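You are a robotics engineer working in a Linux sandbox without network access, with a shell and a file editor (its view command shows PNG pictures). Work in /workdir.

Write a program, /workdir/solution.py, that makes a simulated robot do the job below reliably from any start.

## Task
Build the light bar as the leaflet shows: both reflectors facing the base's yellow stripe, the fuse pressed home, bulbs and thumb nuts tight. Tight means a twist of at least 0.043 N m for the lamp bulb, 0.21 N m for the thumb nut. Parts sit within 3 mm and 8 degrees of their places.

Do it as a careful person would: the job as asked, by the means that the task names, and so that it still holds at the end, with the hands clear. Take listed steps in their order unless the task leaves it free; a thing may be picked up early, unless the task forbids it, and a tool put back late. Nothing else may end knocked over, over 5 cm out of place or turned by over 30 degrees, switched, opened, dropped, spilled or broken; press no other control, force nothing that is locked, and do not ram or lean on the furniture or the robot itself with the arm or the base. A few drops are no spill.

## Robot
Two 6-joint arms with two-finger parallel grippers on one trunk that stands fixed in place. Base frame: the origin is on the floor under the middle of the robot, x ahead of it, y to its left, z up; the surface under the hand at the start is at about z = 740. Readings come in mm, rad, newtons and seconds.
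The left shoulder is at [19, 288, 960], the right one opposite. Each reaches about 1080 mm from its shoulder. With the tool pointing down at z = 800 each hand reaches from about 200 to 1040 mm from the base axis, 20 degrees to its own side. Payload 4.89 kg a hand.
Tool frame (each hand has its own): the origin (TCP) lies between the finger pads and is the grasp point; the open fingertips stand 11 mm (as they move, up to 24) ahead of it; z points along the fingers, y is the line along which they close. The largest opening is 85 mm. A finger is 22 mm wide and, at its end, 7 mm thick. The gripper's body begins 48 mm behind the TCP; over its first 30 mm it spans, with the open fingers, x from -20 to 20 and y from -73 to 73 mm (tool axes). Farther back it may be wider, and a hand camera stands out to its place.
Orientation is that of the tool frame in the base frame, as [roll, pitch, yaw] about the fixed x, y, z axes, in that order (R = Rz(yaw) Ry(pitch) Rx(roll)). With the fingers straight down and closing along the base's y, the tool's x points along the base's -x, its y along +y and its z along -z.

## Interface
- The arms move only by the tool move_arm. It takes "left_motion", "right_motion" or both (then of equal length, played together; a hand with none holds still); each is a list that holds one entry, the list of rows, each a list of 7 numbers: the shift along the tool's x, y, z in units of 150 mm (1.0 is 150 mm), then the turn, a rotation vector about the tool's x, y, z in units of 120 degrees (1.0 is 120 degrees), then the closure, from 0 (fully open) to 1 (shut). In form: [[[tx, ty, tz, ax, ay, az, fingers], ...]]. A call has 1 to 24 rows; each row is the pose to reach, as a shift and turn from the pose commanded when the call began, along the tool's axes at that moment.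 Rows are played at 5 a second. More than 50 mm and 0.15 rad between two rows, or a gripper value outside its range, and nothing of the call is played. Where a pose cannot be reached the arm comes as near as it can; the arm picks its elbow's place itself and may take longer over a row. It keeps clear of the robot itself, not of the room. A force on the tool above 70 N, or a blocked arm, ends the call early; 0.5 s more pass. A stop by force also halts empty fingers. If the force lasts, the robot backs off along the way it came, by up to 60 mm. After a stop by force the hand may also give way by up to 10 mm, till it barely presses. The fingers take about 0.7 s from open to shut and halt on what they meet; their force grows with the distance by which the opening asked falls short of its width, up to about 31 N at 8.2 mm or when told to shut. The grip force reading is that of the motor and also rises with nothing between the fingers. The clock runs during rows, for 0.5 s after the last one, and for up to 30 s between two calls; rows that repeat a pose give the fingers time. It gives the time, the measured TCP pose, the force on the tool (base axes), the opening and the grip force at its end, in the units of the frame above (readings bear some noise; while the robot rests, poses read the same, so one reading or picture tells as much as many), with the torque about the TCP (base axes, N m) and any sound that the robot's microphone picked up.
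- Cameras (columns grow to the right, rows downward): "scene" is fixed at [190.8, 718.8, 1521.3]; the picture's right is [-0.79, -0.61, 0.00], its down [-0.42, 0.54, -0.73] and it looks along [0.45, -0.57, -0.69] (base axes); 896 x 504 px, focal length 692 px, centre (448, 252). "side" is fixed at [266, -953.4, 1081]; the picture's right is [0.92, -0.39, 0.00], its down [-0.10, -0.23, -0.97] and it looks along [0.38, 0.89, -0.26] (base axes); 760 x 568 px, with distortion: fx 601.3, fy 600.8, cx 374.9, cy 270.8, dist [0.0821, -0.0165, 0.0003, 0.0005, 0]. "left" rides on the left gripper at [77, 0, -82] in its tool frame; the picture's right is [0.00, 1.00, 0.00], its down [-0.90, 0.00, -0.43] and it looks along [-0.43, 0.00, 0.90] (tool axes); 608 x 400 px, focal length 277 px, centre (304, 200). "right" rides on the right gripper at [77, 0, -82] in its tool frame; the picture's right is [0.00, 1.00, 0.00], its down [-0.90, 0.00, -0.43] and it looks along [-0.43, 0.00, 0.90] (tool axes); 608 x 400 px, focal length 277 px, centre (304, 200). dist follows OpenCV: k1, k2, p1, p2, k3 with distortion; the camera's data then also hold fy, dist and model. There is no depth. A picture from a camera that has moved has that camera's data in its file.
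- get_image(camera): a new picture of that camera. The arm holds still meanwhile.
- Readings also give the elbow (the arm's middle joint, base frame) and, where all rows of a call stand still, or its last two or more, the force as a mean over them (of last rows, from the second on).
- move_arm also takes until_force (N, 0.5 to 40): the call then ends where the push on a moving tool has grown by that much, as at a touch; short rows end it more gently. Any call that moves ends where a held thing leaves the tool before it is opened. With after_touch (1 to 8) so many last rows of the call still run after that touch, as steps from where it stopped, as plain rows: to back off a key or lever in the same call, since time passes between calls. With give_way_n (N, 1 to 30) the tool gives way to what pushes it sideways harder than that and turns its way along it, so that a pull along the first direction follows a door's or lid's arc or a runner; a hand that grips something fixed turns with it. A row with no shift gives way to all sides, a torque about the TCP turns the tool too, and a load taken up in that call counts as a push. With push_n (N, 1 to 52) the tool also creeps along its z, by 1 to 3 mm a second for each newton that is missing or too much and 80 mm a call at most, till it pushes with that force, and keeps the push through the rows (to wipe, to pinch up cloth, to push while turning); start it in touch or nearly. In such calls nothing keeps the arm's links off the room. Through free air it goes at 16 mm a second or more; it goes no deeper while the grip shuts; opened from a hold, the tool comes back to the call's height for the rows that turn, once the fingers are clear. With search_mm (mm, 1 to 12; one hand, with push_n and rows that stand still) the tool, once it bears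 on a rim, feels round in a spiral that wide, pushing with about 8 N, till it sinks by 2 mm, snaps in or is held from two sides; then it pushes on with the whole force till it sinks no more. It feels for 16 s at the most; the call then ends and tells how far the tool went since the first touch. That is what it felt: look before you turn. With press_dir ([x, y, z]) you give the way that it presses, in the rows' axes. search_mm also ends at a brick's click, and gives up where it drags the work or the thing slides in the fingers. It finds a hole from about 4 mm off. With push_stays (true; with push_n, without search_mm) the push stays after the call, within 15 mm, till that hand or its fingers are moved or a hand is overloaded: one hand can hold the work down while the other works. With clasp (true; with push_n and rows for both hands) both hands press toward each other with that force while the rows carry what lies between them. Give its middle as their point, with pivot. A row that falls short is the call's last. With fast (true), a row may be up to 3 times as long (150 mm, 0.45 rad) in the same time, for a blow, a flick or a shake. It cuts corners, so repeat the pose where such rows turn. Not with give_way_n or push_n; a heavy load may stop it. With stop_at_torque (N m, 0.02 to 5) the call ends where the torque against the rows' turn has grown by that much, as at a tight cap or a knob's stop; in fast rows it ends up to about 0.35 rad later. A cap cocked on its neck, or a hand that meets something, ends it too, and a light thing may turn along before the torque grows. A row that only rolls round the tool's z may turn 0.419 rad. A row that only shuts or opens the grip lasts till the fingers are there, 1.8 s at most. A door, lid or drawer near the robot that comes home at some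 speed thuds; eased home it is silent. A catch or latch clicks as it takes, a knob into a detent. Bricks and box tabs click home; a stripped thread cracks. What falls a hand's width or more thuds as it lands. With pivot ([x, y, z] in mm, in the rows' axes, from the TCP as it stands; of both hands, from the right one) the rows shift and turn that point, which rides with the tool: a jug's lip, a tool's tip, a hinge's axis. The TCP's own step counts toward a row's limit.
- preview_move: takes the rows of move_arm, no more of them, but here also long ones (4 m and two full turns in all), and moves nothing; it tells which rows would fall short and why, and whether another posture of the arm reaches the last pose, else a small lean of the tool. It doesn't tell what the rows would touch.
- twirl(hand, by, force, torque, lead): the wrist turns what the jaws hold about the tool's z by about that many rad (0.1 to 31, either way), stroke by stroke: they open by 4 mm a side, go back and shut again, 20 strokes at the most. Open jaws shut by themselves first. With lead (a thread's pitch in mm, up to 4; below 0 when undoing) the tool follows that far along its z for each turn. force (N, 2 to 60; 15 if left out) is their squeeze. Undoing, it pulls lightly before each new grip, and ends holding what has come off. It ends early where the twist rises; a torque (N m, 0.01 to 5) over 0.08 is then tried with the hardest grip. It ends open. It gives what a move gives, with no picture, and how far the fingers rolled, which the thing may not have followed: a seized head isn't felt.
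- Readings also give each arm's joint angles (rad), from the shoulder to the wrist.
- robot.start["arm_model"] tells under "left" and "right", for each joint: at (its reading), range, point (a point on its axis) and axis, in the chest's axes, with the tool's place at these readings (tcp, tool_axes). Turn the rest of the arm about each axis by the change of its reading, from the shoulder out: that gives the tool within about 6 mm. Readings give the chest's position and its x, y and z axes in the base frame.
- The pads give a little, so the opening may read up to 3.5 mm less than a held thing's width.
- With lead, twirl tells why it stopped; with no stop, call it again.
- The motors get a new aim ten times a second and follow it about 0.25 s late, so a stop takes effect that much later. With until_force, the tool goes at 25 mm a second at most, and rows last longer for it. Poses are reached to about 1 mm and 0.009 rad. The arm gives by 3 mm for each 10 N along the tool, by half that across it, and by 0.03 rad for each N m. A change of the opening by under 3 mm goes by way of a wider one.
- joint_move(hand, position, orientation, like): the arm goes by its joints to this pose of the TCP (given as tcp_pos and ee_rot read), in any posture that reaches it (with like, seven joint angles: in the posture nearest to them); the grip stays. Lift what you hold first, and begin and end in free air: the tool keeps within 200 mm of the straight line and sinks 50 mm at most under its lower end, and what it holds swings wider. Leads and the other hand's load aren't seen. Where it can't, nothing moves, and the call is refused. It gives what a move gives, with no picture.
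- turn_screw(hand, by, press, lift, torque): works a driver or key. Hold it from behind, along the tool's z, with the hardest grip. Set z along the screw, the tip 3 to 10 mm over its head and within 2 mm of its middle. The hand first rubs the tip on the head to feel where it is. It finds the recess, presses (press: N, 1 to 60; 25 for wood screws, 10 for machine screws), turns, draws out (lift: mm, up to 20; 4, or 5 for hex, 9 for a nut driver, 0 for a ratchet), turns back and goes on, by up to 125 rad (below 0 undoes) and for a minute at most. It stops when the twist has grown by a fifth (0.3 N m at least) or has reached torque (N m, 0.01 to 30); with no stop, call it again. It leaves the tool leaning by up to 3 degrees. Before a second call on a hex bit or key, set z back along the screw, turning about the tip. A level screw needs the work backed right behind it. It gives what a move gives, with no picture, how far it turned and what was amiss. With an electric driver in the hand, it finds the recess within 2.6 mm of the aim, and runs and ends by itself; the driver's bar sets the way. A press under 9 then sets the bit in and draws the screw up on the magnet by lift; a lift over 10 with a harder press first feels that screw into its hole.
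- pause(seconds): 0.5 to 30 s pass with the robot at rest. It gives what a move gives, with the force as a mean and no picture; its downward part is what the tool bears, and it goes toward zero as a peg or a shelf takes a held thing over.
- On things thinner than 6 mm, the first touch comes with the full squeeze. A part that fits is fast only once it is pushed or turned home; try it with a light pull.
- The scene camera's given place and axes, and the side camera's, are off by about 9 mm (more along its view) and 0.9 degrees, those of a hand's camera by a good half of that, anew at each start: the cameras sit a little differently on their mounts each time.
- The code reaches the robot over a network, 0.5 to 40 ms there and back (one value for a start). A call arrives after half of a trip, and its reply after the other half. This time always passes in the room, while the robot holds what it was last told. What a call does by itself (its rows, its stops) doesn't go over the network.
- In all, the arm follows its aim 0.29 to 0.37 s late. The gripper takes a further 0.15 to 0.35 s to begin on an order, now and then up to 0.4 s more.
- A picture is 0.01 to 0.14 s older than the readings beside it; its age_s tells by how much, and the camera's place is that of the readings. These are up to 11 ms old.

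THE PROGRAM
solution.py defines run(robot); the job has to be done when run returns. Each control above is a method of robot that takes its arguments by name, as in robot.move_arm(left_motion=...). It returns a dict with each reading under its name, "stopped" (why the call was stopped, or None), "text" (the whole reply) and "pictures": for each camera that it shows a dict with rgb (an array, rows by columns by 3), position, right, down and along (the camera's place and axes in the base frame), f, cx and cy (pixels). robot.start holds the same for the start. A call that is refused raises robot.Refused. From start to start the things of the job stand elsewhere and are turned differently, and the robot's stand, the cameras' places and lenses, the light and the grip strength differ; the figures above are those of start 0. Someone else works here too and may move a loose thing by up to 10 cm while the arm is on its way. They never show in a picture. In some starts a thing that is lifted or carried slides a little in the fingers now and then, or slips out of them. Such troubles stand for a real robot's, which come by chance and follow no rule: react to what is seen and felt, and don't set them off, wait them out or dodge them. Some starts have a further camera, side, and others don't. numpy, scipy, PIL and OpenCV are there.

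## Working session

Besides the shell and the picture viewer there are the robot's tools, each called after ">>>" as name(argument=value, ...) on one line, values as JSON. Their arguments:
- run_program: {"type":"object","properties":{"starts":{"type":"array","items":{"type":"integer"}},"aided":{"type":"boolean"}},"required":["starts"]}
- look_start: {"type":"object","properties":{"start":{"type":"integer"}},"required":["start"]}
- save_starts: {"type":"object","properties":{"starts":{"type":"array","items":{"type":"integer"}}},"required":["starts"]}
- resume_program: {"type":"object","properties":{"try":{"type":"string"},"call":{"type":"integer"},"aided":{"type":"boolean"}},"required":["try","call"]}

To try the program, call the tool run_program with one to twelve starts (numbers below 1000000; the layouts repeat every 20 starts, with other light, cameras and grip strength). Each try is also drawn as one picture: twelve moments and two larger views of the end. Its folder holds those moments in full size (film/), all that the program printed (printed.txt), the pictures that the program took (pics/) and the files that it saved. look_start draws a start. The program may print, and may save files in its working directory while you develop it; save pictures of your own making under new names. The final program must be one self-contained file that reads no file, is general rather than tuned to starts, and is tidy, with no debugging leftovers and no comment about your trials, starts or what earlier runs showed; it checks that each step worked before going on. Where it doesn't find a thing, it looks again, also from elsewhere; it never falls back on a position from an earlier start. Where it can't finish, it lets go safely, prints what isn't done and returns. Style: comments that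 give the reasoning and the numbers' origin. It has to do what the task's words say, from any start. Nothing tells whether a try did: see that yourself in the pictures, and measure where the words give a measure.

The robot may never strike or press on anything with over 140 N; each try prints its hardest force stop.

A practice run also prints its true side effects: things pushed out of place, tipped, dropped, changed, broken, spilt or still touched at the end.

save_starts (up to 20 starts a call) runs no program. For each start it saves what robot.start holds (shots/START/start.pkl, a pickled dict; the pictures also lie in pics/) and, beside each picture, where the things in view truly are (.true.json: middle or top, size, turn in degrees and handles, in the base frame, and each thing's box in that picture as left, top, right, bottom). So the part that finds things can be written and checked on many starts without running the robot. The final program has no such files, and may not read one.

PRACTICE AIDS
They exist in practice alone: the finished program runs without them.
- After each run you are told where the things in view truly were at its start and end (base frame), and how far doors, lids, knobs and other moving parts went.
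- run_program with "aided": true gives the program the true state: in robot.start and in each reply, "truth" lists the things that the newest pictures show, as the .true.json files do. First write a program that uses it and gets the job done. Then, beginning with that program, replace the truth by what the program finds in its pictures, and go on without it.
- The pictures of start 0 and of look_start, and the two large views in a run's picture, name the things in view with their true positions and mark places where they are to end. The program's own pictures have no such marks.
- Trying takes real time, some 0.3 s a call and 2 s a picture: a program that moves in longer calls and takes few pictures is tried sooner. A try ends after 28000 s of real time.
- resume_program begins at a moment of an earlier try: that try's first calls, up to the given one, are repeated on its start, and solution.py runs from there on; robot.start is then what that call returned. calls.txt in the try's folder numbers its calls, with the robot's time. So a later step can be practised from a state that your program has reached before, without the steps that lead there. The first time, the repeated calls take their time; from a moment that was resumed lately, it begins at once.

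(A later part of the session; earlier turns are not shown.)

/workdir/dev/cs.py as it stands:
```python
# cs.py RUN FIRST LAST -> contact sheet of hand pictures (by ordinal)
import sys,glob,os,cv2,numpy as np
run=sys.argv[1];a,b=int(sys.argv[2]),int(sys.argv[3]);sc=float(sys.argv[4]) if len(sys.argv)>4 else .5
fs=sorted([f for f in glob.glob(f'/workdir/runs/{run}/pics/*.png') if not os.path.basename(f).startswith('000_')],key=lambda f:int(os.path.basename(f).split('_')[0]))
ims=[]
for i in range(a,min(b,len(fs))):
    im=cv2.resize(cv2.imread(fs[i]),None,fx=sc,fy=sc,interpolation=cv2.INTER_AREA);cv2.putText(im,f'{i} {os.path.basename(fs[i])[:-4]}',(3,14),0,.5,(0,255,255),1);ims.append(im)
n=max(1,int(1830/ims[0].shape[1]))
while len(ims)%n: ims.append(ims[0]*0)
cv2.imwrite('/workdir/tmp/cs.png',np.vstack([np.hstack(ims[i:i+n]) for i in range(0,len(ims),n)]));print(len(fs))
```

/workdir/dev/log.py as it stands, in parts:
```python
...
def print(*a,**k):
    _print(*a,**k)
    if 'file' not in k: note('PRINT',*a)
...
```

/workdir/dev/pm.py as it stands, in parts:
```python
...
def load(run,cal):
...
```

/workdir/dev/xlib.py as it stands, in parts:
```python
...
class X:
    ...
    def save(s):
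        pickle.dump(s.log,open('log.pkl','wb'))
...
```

View /workdir/tmp/cs.png

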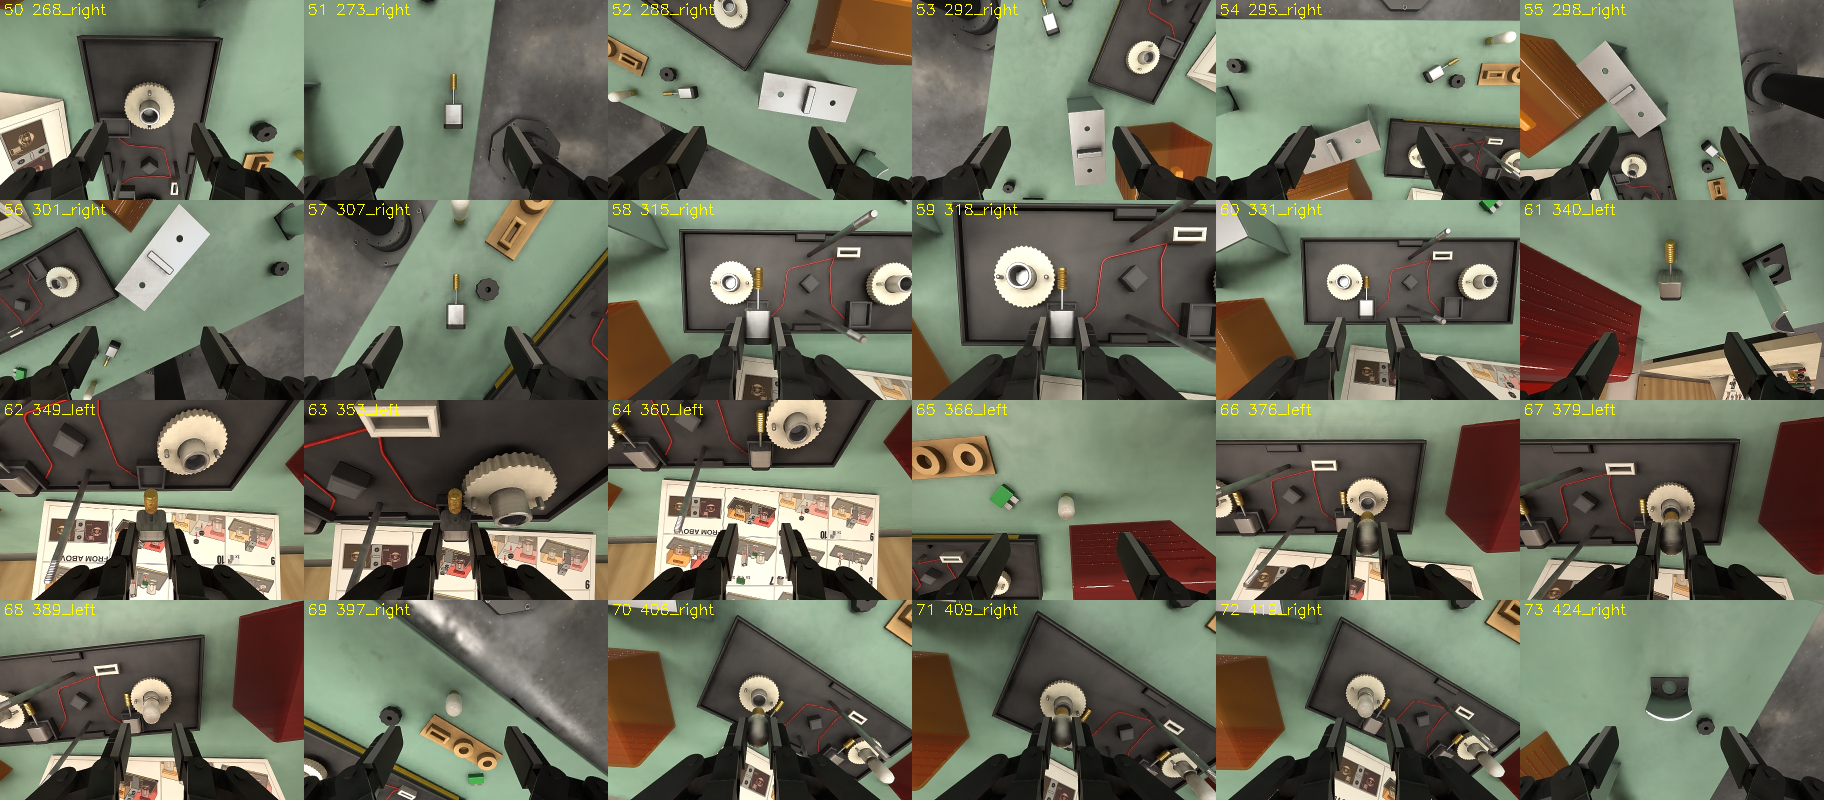

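```bash
cd /workdir; cat > /tmp/z.py <<'E'
from PIL import Image
import glob
r='/workdir/runs/022_start232/pics/'
items=[(r+'273_right.png',(258,135,338,275)),(r+'307_right.png',(264,135,344,275)),(r+'318_right.png',(255,130,345,295)),(r+'331_right.png',(270,145,330,245)),(r+'288_right.png',(100,150,190,220)),(r+'295_right.png',(405,110,495,180)),(r+'298_right.png',(350,270,420,340)),(r+'301_right.png',(190,265,260,345))]
im=Image.new('RGB',(1800,1150),'white');x=0;y=0
for i,(p,b) in enumerate(items):
    t=Image.open(p).convert('RGB').crop(b);h=750 if i<4 else 380
    t=t.resize((int(t.width*h/t.height),h),Image.LANCZOS)
    if i==4:x=0;y=760
    im.paste(t,(x,y));x+=t.width+6
im.save('/workdir/tmp/z.png')
E
python /tmp/z.py; ls shots | head -30; python - <<'E'
import json,glob
f=sorted(glob.glob('/workdir/shots/0/pics/*.true.json')+glob.glob('/workdir/shots/0/*.true.json'))
print(f)
d=json.load(open(f[0]));print(json.dumps([t for t in (d if isinstance(d,list) else d.get('things',d)) if 'motor' in str(t)])[:900])
E
```

```text
0
1
10
11
12
13
14
15
16
17
18
19
2
3
32
33
34
35
36
37
38
39
4
40
41
42
43
44
45
46
['/workdir/shots/0/pics/000_left.true.json', '/workdir/shots/0/pics/000_right.true.json', '/workdir/shots/0/pics/000_scene.true.json', '/workdir/shots/0/pics/000_side.true.json']
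[{"name": "worm motor", "centre": [505.0, 258.0, 749.0], "size": [24.0, 67.0, 19.0], "yaw": -35.0, "tilt": 0, "foot_top_z": [740.0, 759.0], "box": [384, 77, 431, 119]}, {"name": "worm motor", "centre": [483.0, -267.0, 749.0], "size": [24.0, 67.0, 19.0], "yaw": 59.0, "tilt": 0, "foot_top_z": [740.0, 759.0], "box": [0, 49, 21, 103]}]
```

View /workdir/tmp/z.png

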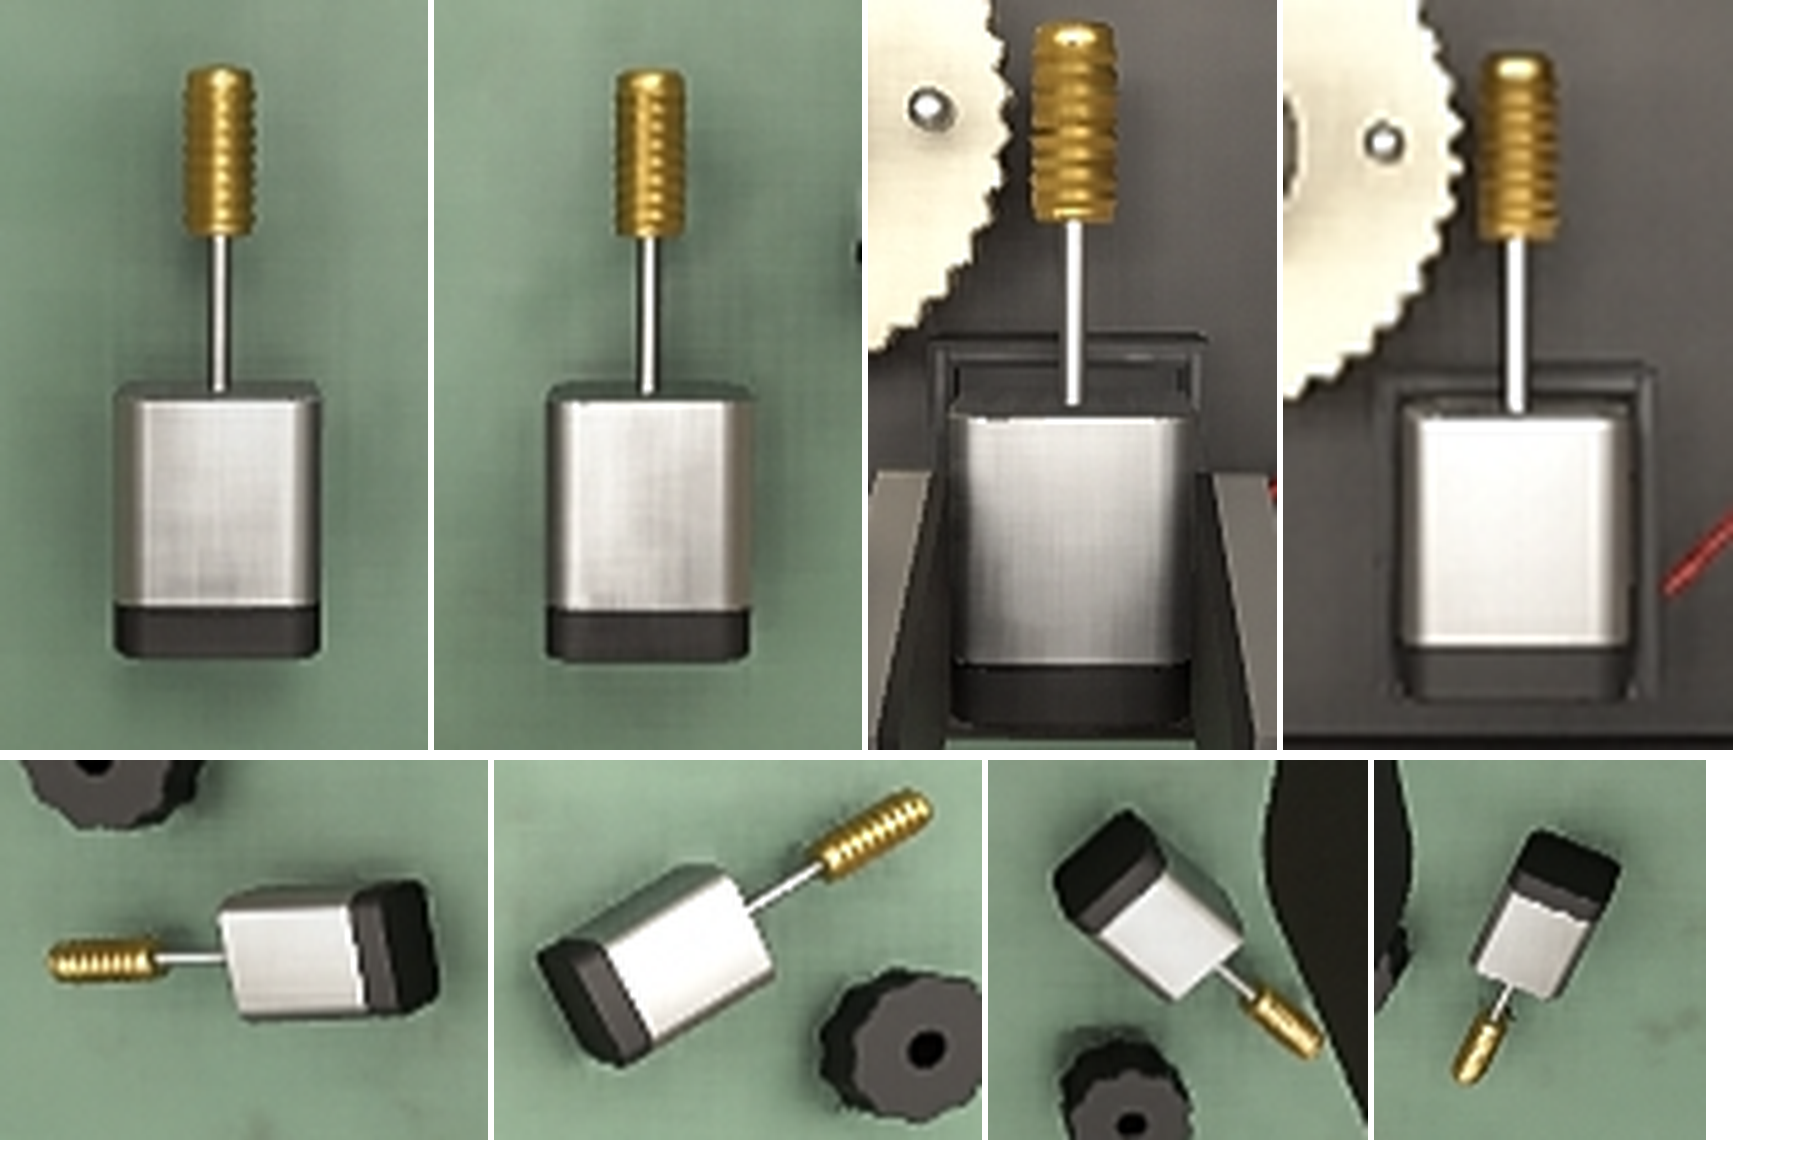

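```bash
cd /workdir; cat > /tmp/ends2.py <<'E'
import sys,glob,json,os
import numpy as np
from PIL import Image,ImageDraw
# true base places as the runs reported them; crop each run's hand pictures round the fuse socket and the studs
B={220:(719,-56,-91),221:(753,-140,-94),222:(785,-80,-90),223:(802,-97,-93),224:(799,-25,-95),225:(811,68,-91),226:(735,-30,-90),227:(677,-113,-92),228:(819,37,-94),229:(722,-66,-88),
230:(815,-133,-94),231:(712,52,-91),232:(749,-15,-94),233:(784,-80,-89),234:(785,70,-90),235:(736,2,90),236:(645,-148,-88),237:(652,25,-87),238:(784,-80,-90),239:(808,-91,-89)}
S=180
im=Image.new('RGB',(S*10,S*6))
def proj(c,p):
    d=np.array(p)-c['position'];z=d@c['along'];return c['cx']+c['f']*(d@c['right'])/z,c['cy']+c['f']*(d@c['down'])/z,z
for i,(s,(x,y,a)) in enumerate(B.items()):
    r=glob.glob(f'/workdir/runs/02[12]_start{s}')[0];a=np.radians(a)
    W=lambda u,v,h:(x+u*np.cos(a)-v*np.sin(a),y+u*np.sin(a)+v*np.cos(a),740+h)
    fs=[f for f in sorted(glob.glob(r+'/pics/*.png')) if '000_' not in f]
    for f in fs:
        c=json.load(open(f[:-4]+'.json'));u,v,z=proj(c,W(-50,-42,36))
        if 30<u<578 and 30<v<330 and 150<z<230:
            p=np.array(Image.open(f).convert('RGB')).astype(float)[int(v)-2:int(v)+3,int(u)-2:int(u)+3].mean((0,1))
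            if p[1]>1.35*p[0] and p[1]>1.3*p[2]: best=(f,u,v,z)
    f,u,v,z=best;h=40*277/z
    t=Image.open(f).convert('RGB').crop((int(u-h),int(v-h),int(u+h),int(v+h))).resize((S,S),Image.LANCZOS);ImageDraw.Draw(t).text((3,3),f'{s} '+os.path.basename(f),fill=(255,255,0))
    im.paste(t,((i%10)*S,(i//10)*3*S))
    f=glob.glob(r+'/film/11_*.png')[0];c=json.load(open(r+'/pics/000_scene.json'));u,v,z=proj(c,W(0,0,105));I=Image.open(f).convert('RGB');k=I.width/896;h=110*c['f']/z
    im.paste(I.crop((int((u-h)*k),int((v-h)*k),int((u+h)*k),int((v+h)*k))).resize((S,S),Image.LANCZOS),((i%10)*S,((i//10)*3+1)*S))
    f=fs[-1];c=json.load(open(f[:-4]+'.json'));u,v,z=proj(c,W(0,0,120));h=75*277/z
    im.paste(Image.open(f).convert('RGB').crop((int(u-h),int(v-h),int(u+h),int(v+h))).resize((S,S),Image.LANCZOS),((i%10)*S,((i//10)*3+2)*S))
im.save('/workdir/tmp/ends.png')
E
python /tmp/ends2.py; cd dev; python cs.py 022_start231 80 104 0.5; cp ../tmp/cs.png ../tmp/csa.png;  ls ../runs/022_start234/pics | grep png | tr '\n' ' '
```

```text
124
000_left.png 000_right.png 000_scene.png 000_side.png 005_left.png 010_left.png 014_left.png 017_left.png 021_left.png 024_left.png 028_left.png 032_left.png 035_left.png 041_left.png 046_left.png 051_left.png 055_left.png 060_left.png 063_left.png 072_right.png 076_right.png 079_right.png 083_right.png 086_right.png 090_right.png 094_right.png 097_right.png 103_right.png 108_right.png 113_right.png 116_right.png 121_right.png 124_right.png 130_right.png 141_right.png 144_right.png 161_right.png 169_left.png 181_left.png 185_left.png 195_left.png 201_left.png 211_left.png 214_left.png 221_left.png 230_right.png 234_right.png 238_right.png 241_right.png 244_right.png 247_right.png 253_right.png 265_right.png 268_right.png 278_right.png 285_right.png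 293_right.png 297_right.png 309_right.png 318_left.png 331_left.png 334_left.png 342_left.png 348_left.png 357_left.png 360_left.png 372_left.png 377_left.png 385_left.png 388_left.png 405_left.png 410_left.png 418_left.png 421_left.png 425_left.png 434_left.png 441_right.png 449_right.png 453_right.png 457_right.png 465_right.png 473_left.png 483_left.png 486_left.png 491_left.png 497_left.png 504_left.png 507_left.png 510_left.png 513_left.png 516_left.png 520_left.png 531_left.png 535_left.png 549_left.png 554_left.png 564_left.png 567_left.png 573_left.png 578_left.png 581_left.png 585_left.png 590_left.png 593_left.png 597_left.png 606_left.png 609_left.png 615_left.png 620_left.png 623_left.png 628_left.png 637_right.png 640_right.png 644_right.png 655_right.png 658_right.png 671_right.png 675_right.png 678_right.png 682_right.png 689_left.png 692_left.png 698_right.png 708_right.png 711_right.png 720_right.png 726_right.png 734_left.png 738_left.png 746_left.png 749_left.png 765_left.png 769_left.png 773_left.png 782_left.png 785_left.png 802_left.png 
```

View /workdir/tmp/ends.png

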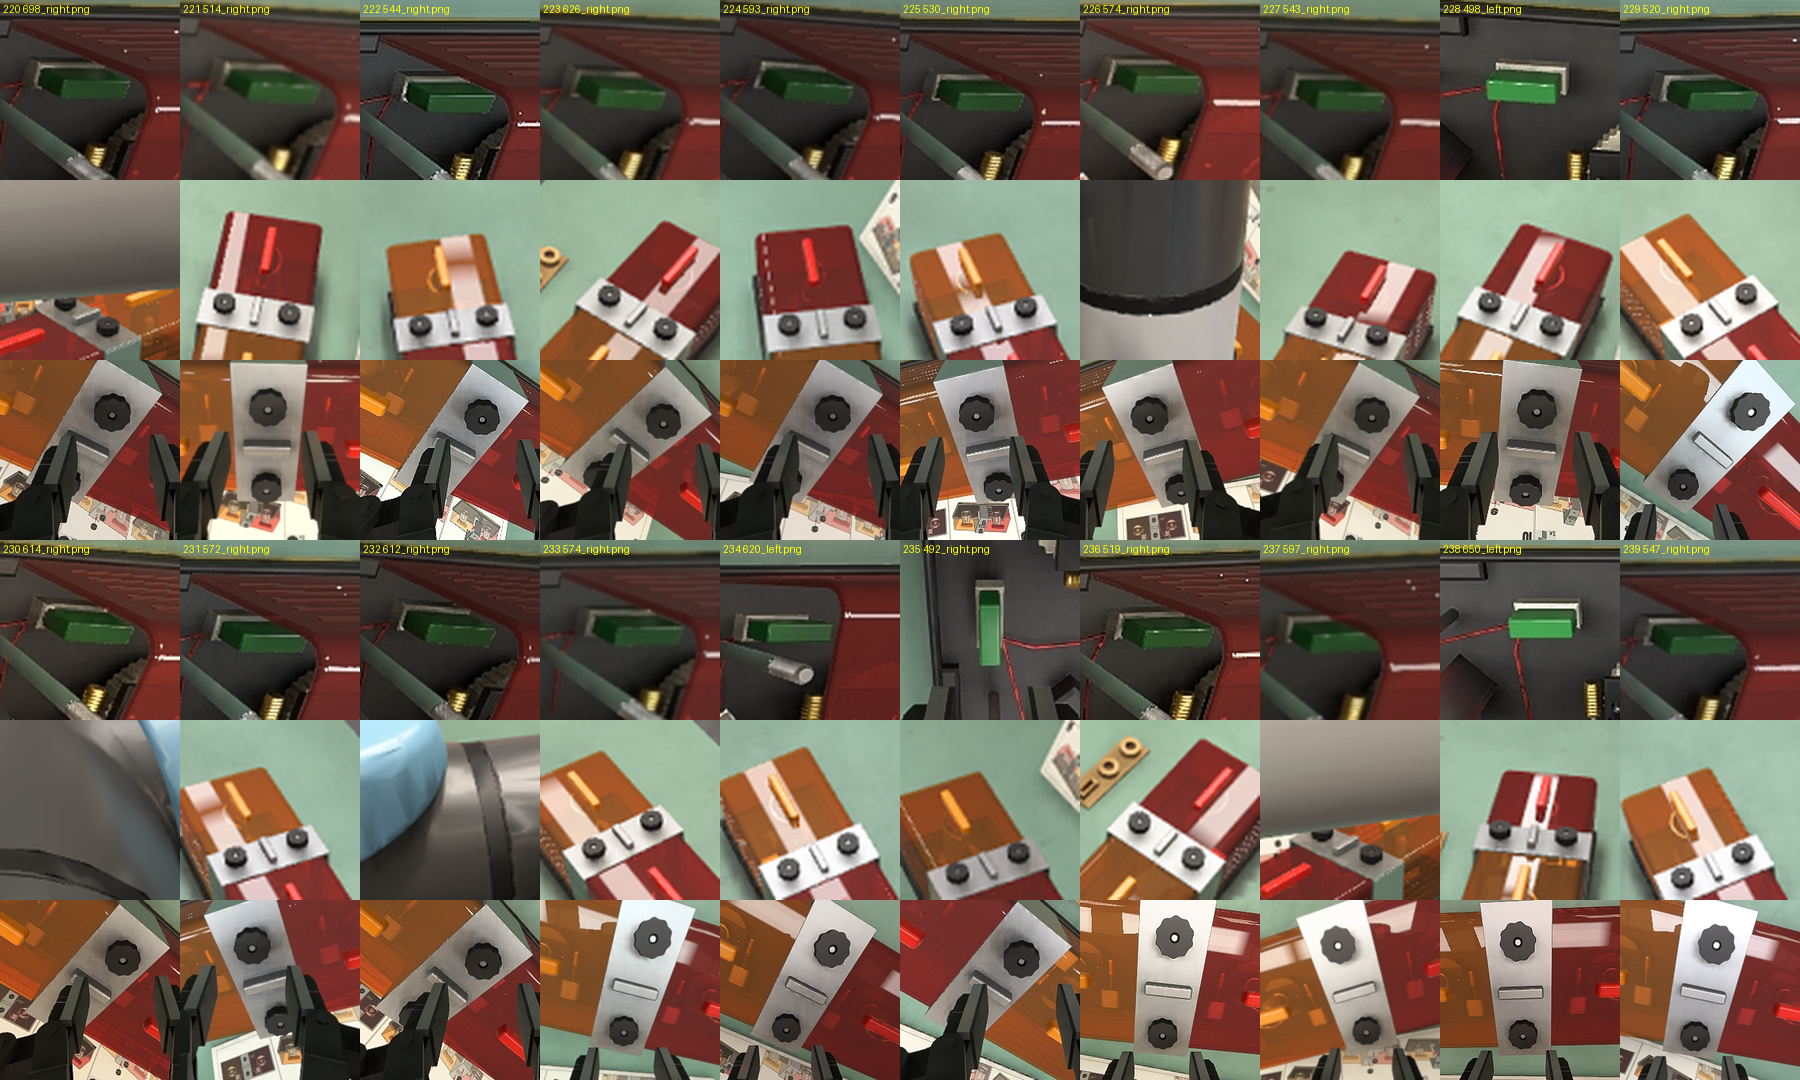

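View /workdir/tmp/csa.png

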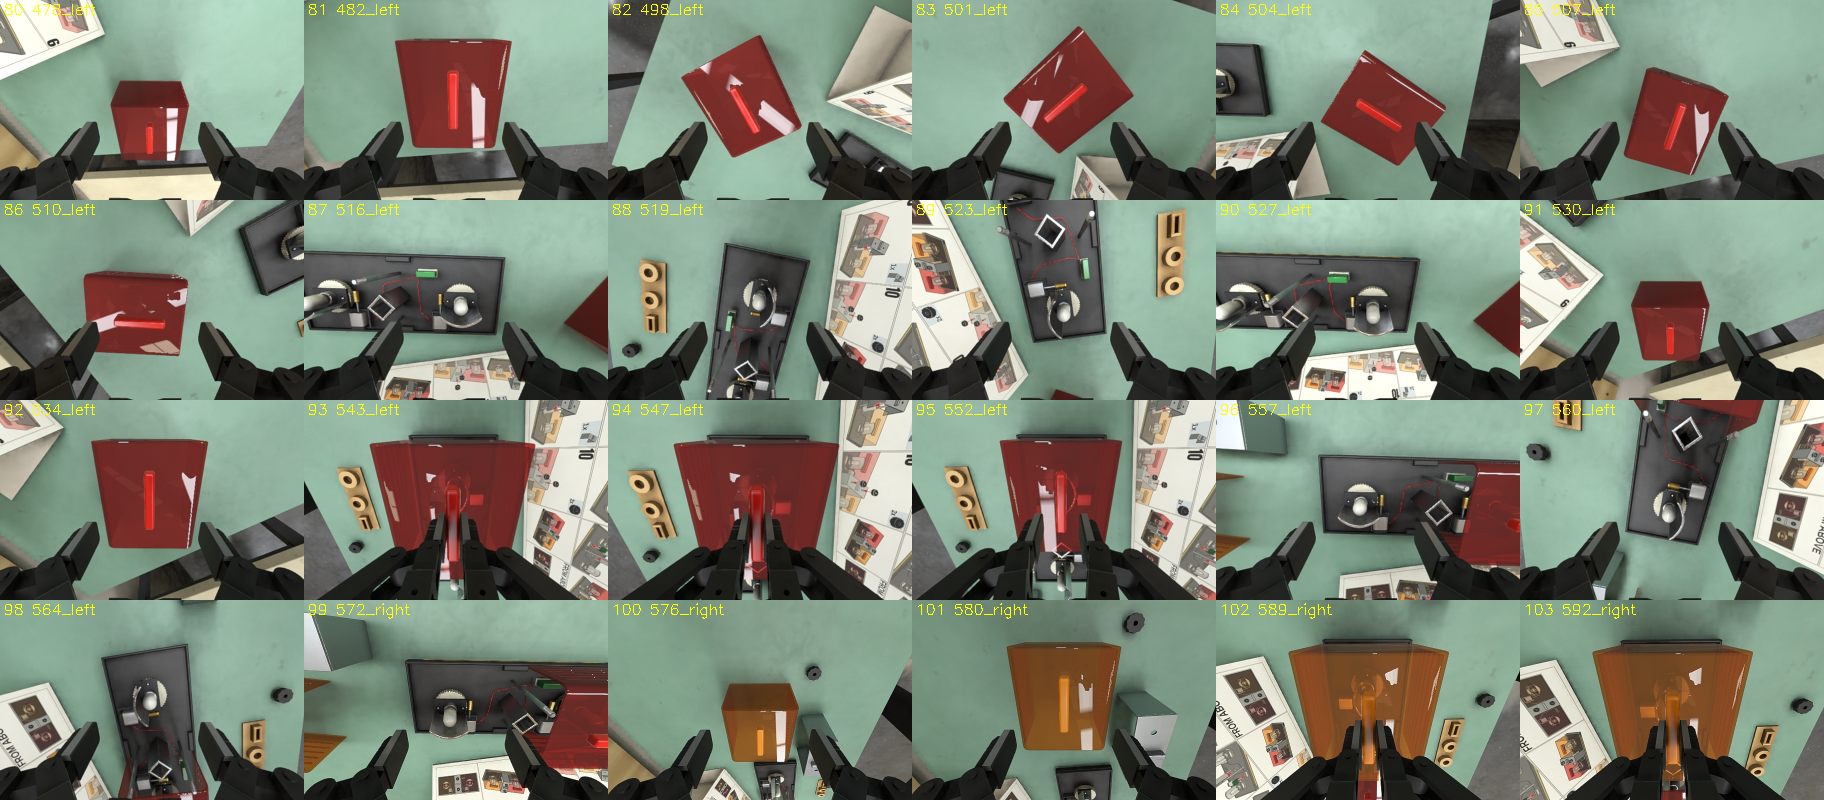

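View /workdir/runs/022_start234/film.png

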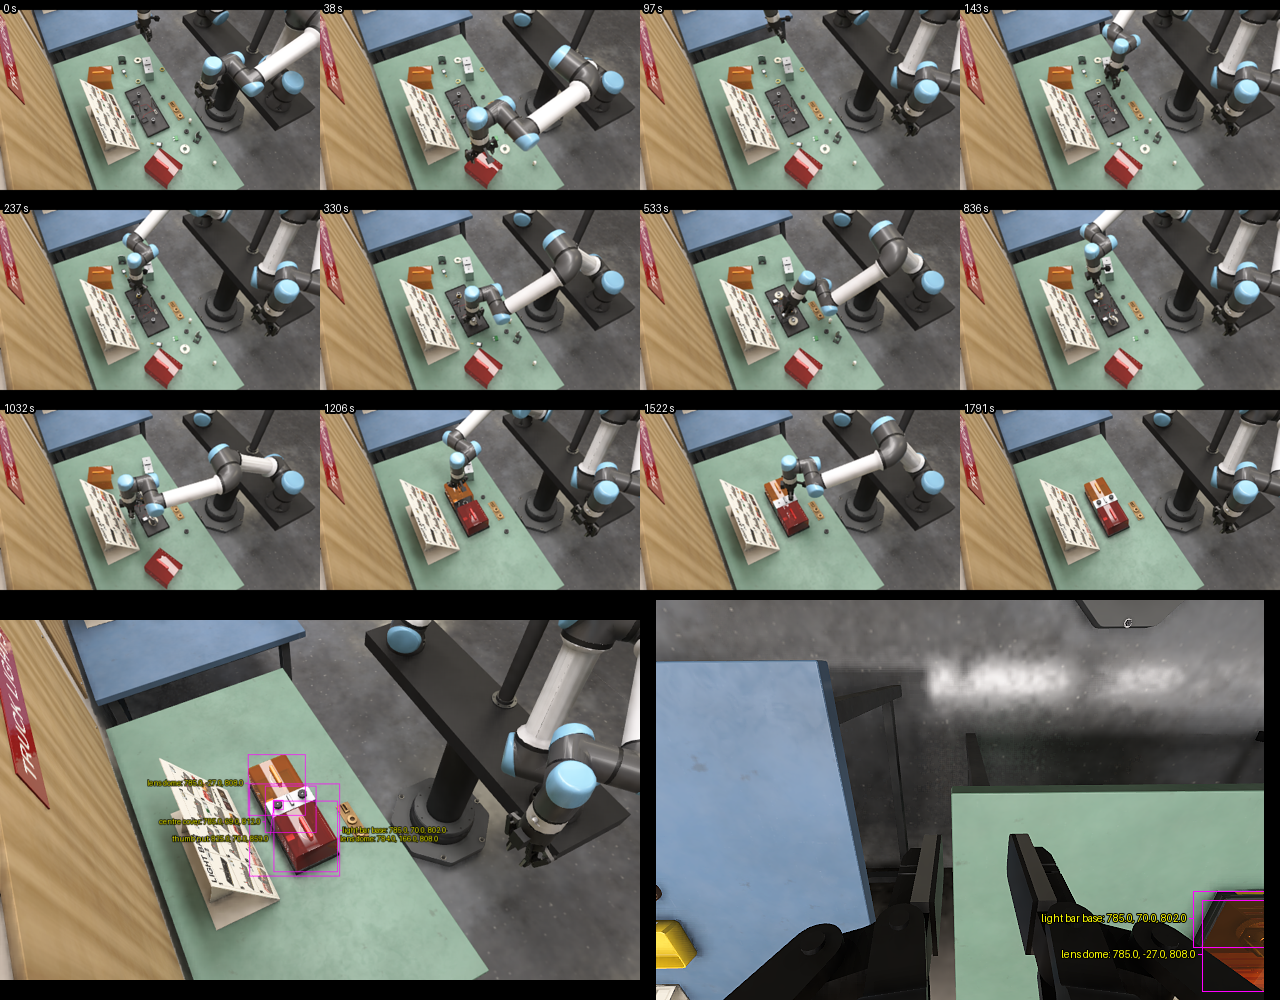

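```bash
cd /workdir; cat > /tmp/z.py <<'E'
from PIL import Image,ImageDraw
import glob,os
def fs(r): return [f for f in sorted(glob.glob(f'/workdir/runs/{r}/pics/*.png')) if '000_' not in f]
items=[fs('022_start230')[-6],fs('022_start230')[-5],fs('022_start232')[-6],fs('022_start232')[-5]]
items+=[f for f in fs('022_start234') if os.path.basename(f)[:3] in ('473','483','486','491','497','531','535','549')]
a=fs('022_start238');print([os.path.basename(f)[:-4] for f in a[70:]])
items+=a[76:94]
W,H=304,200
im=Image.new('RGB',(W*6,H*5))
for i,p in enumerate(items):
    t=Image.open(p).convert('RGB').resize((W,H),Image.LANCZOS);ImageDraw.Draw(t).text((3,3),p.split('/')[-3][-3:]+' '+os.path.basename(p),fill=(255,255,0));im.paste(t,((i%6)*W,(i//6)*H))
im.save('/workdir/tmp/z.png')
E
python /tmp/z.py
```

```text
['464_right', '467_right', '479_right', '488_right', '493_right', '501_right', '506_right', '511_right', '520_right', '523_right', '545_right', '550_right', '561_right', '568_right', '577_left', '585_left', '588_left', '594_left', '599_left', '602_left', '607_left', '621_left', '624_left', '627_left', '630_left', '633_left', '639_left', '642_left', '646_left', '650_left', '653_left', '657_left', '668_left', '671_left', '679_left', '687_right', '690_right', '694_right', '698_right', '701_right', '705_right', '714_right', '718_right', '726_right', '730_right', '733_right', '737_right', '741_right', '744_right', '755_right', '758_right', '765_right', '771_right', '775_right', '779_right', '787_right', '790_right', '801_right', '806_right', '810_right', '819_right', '822_right', '833_right']
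```

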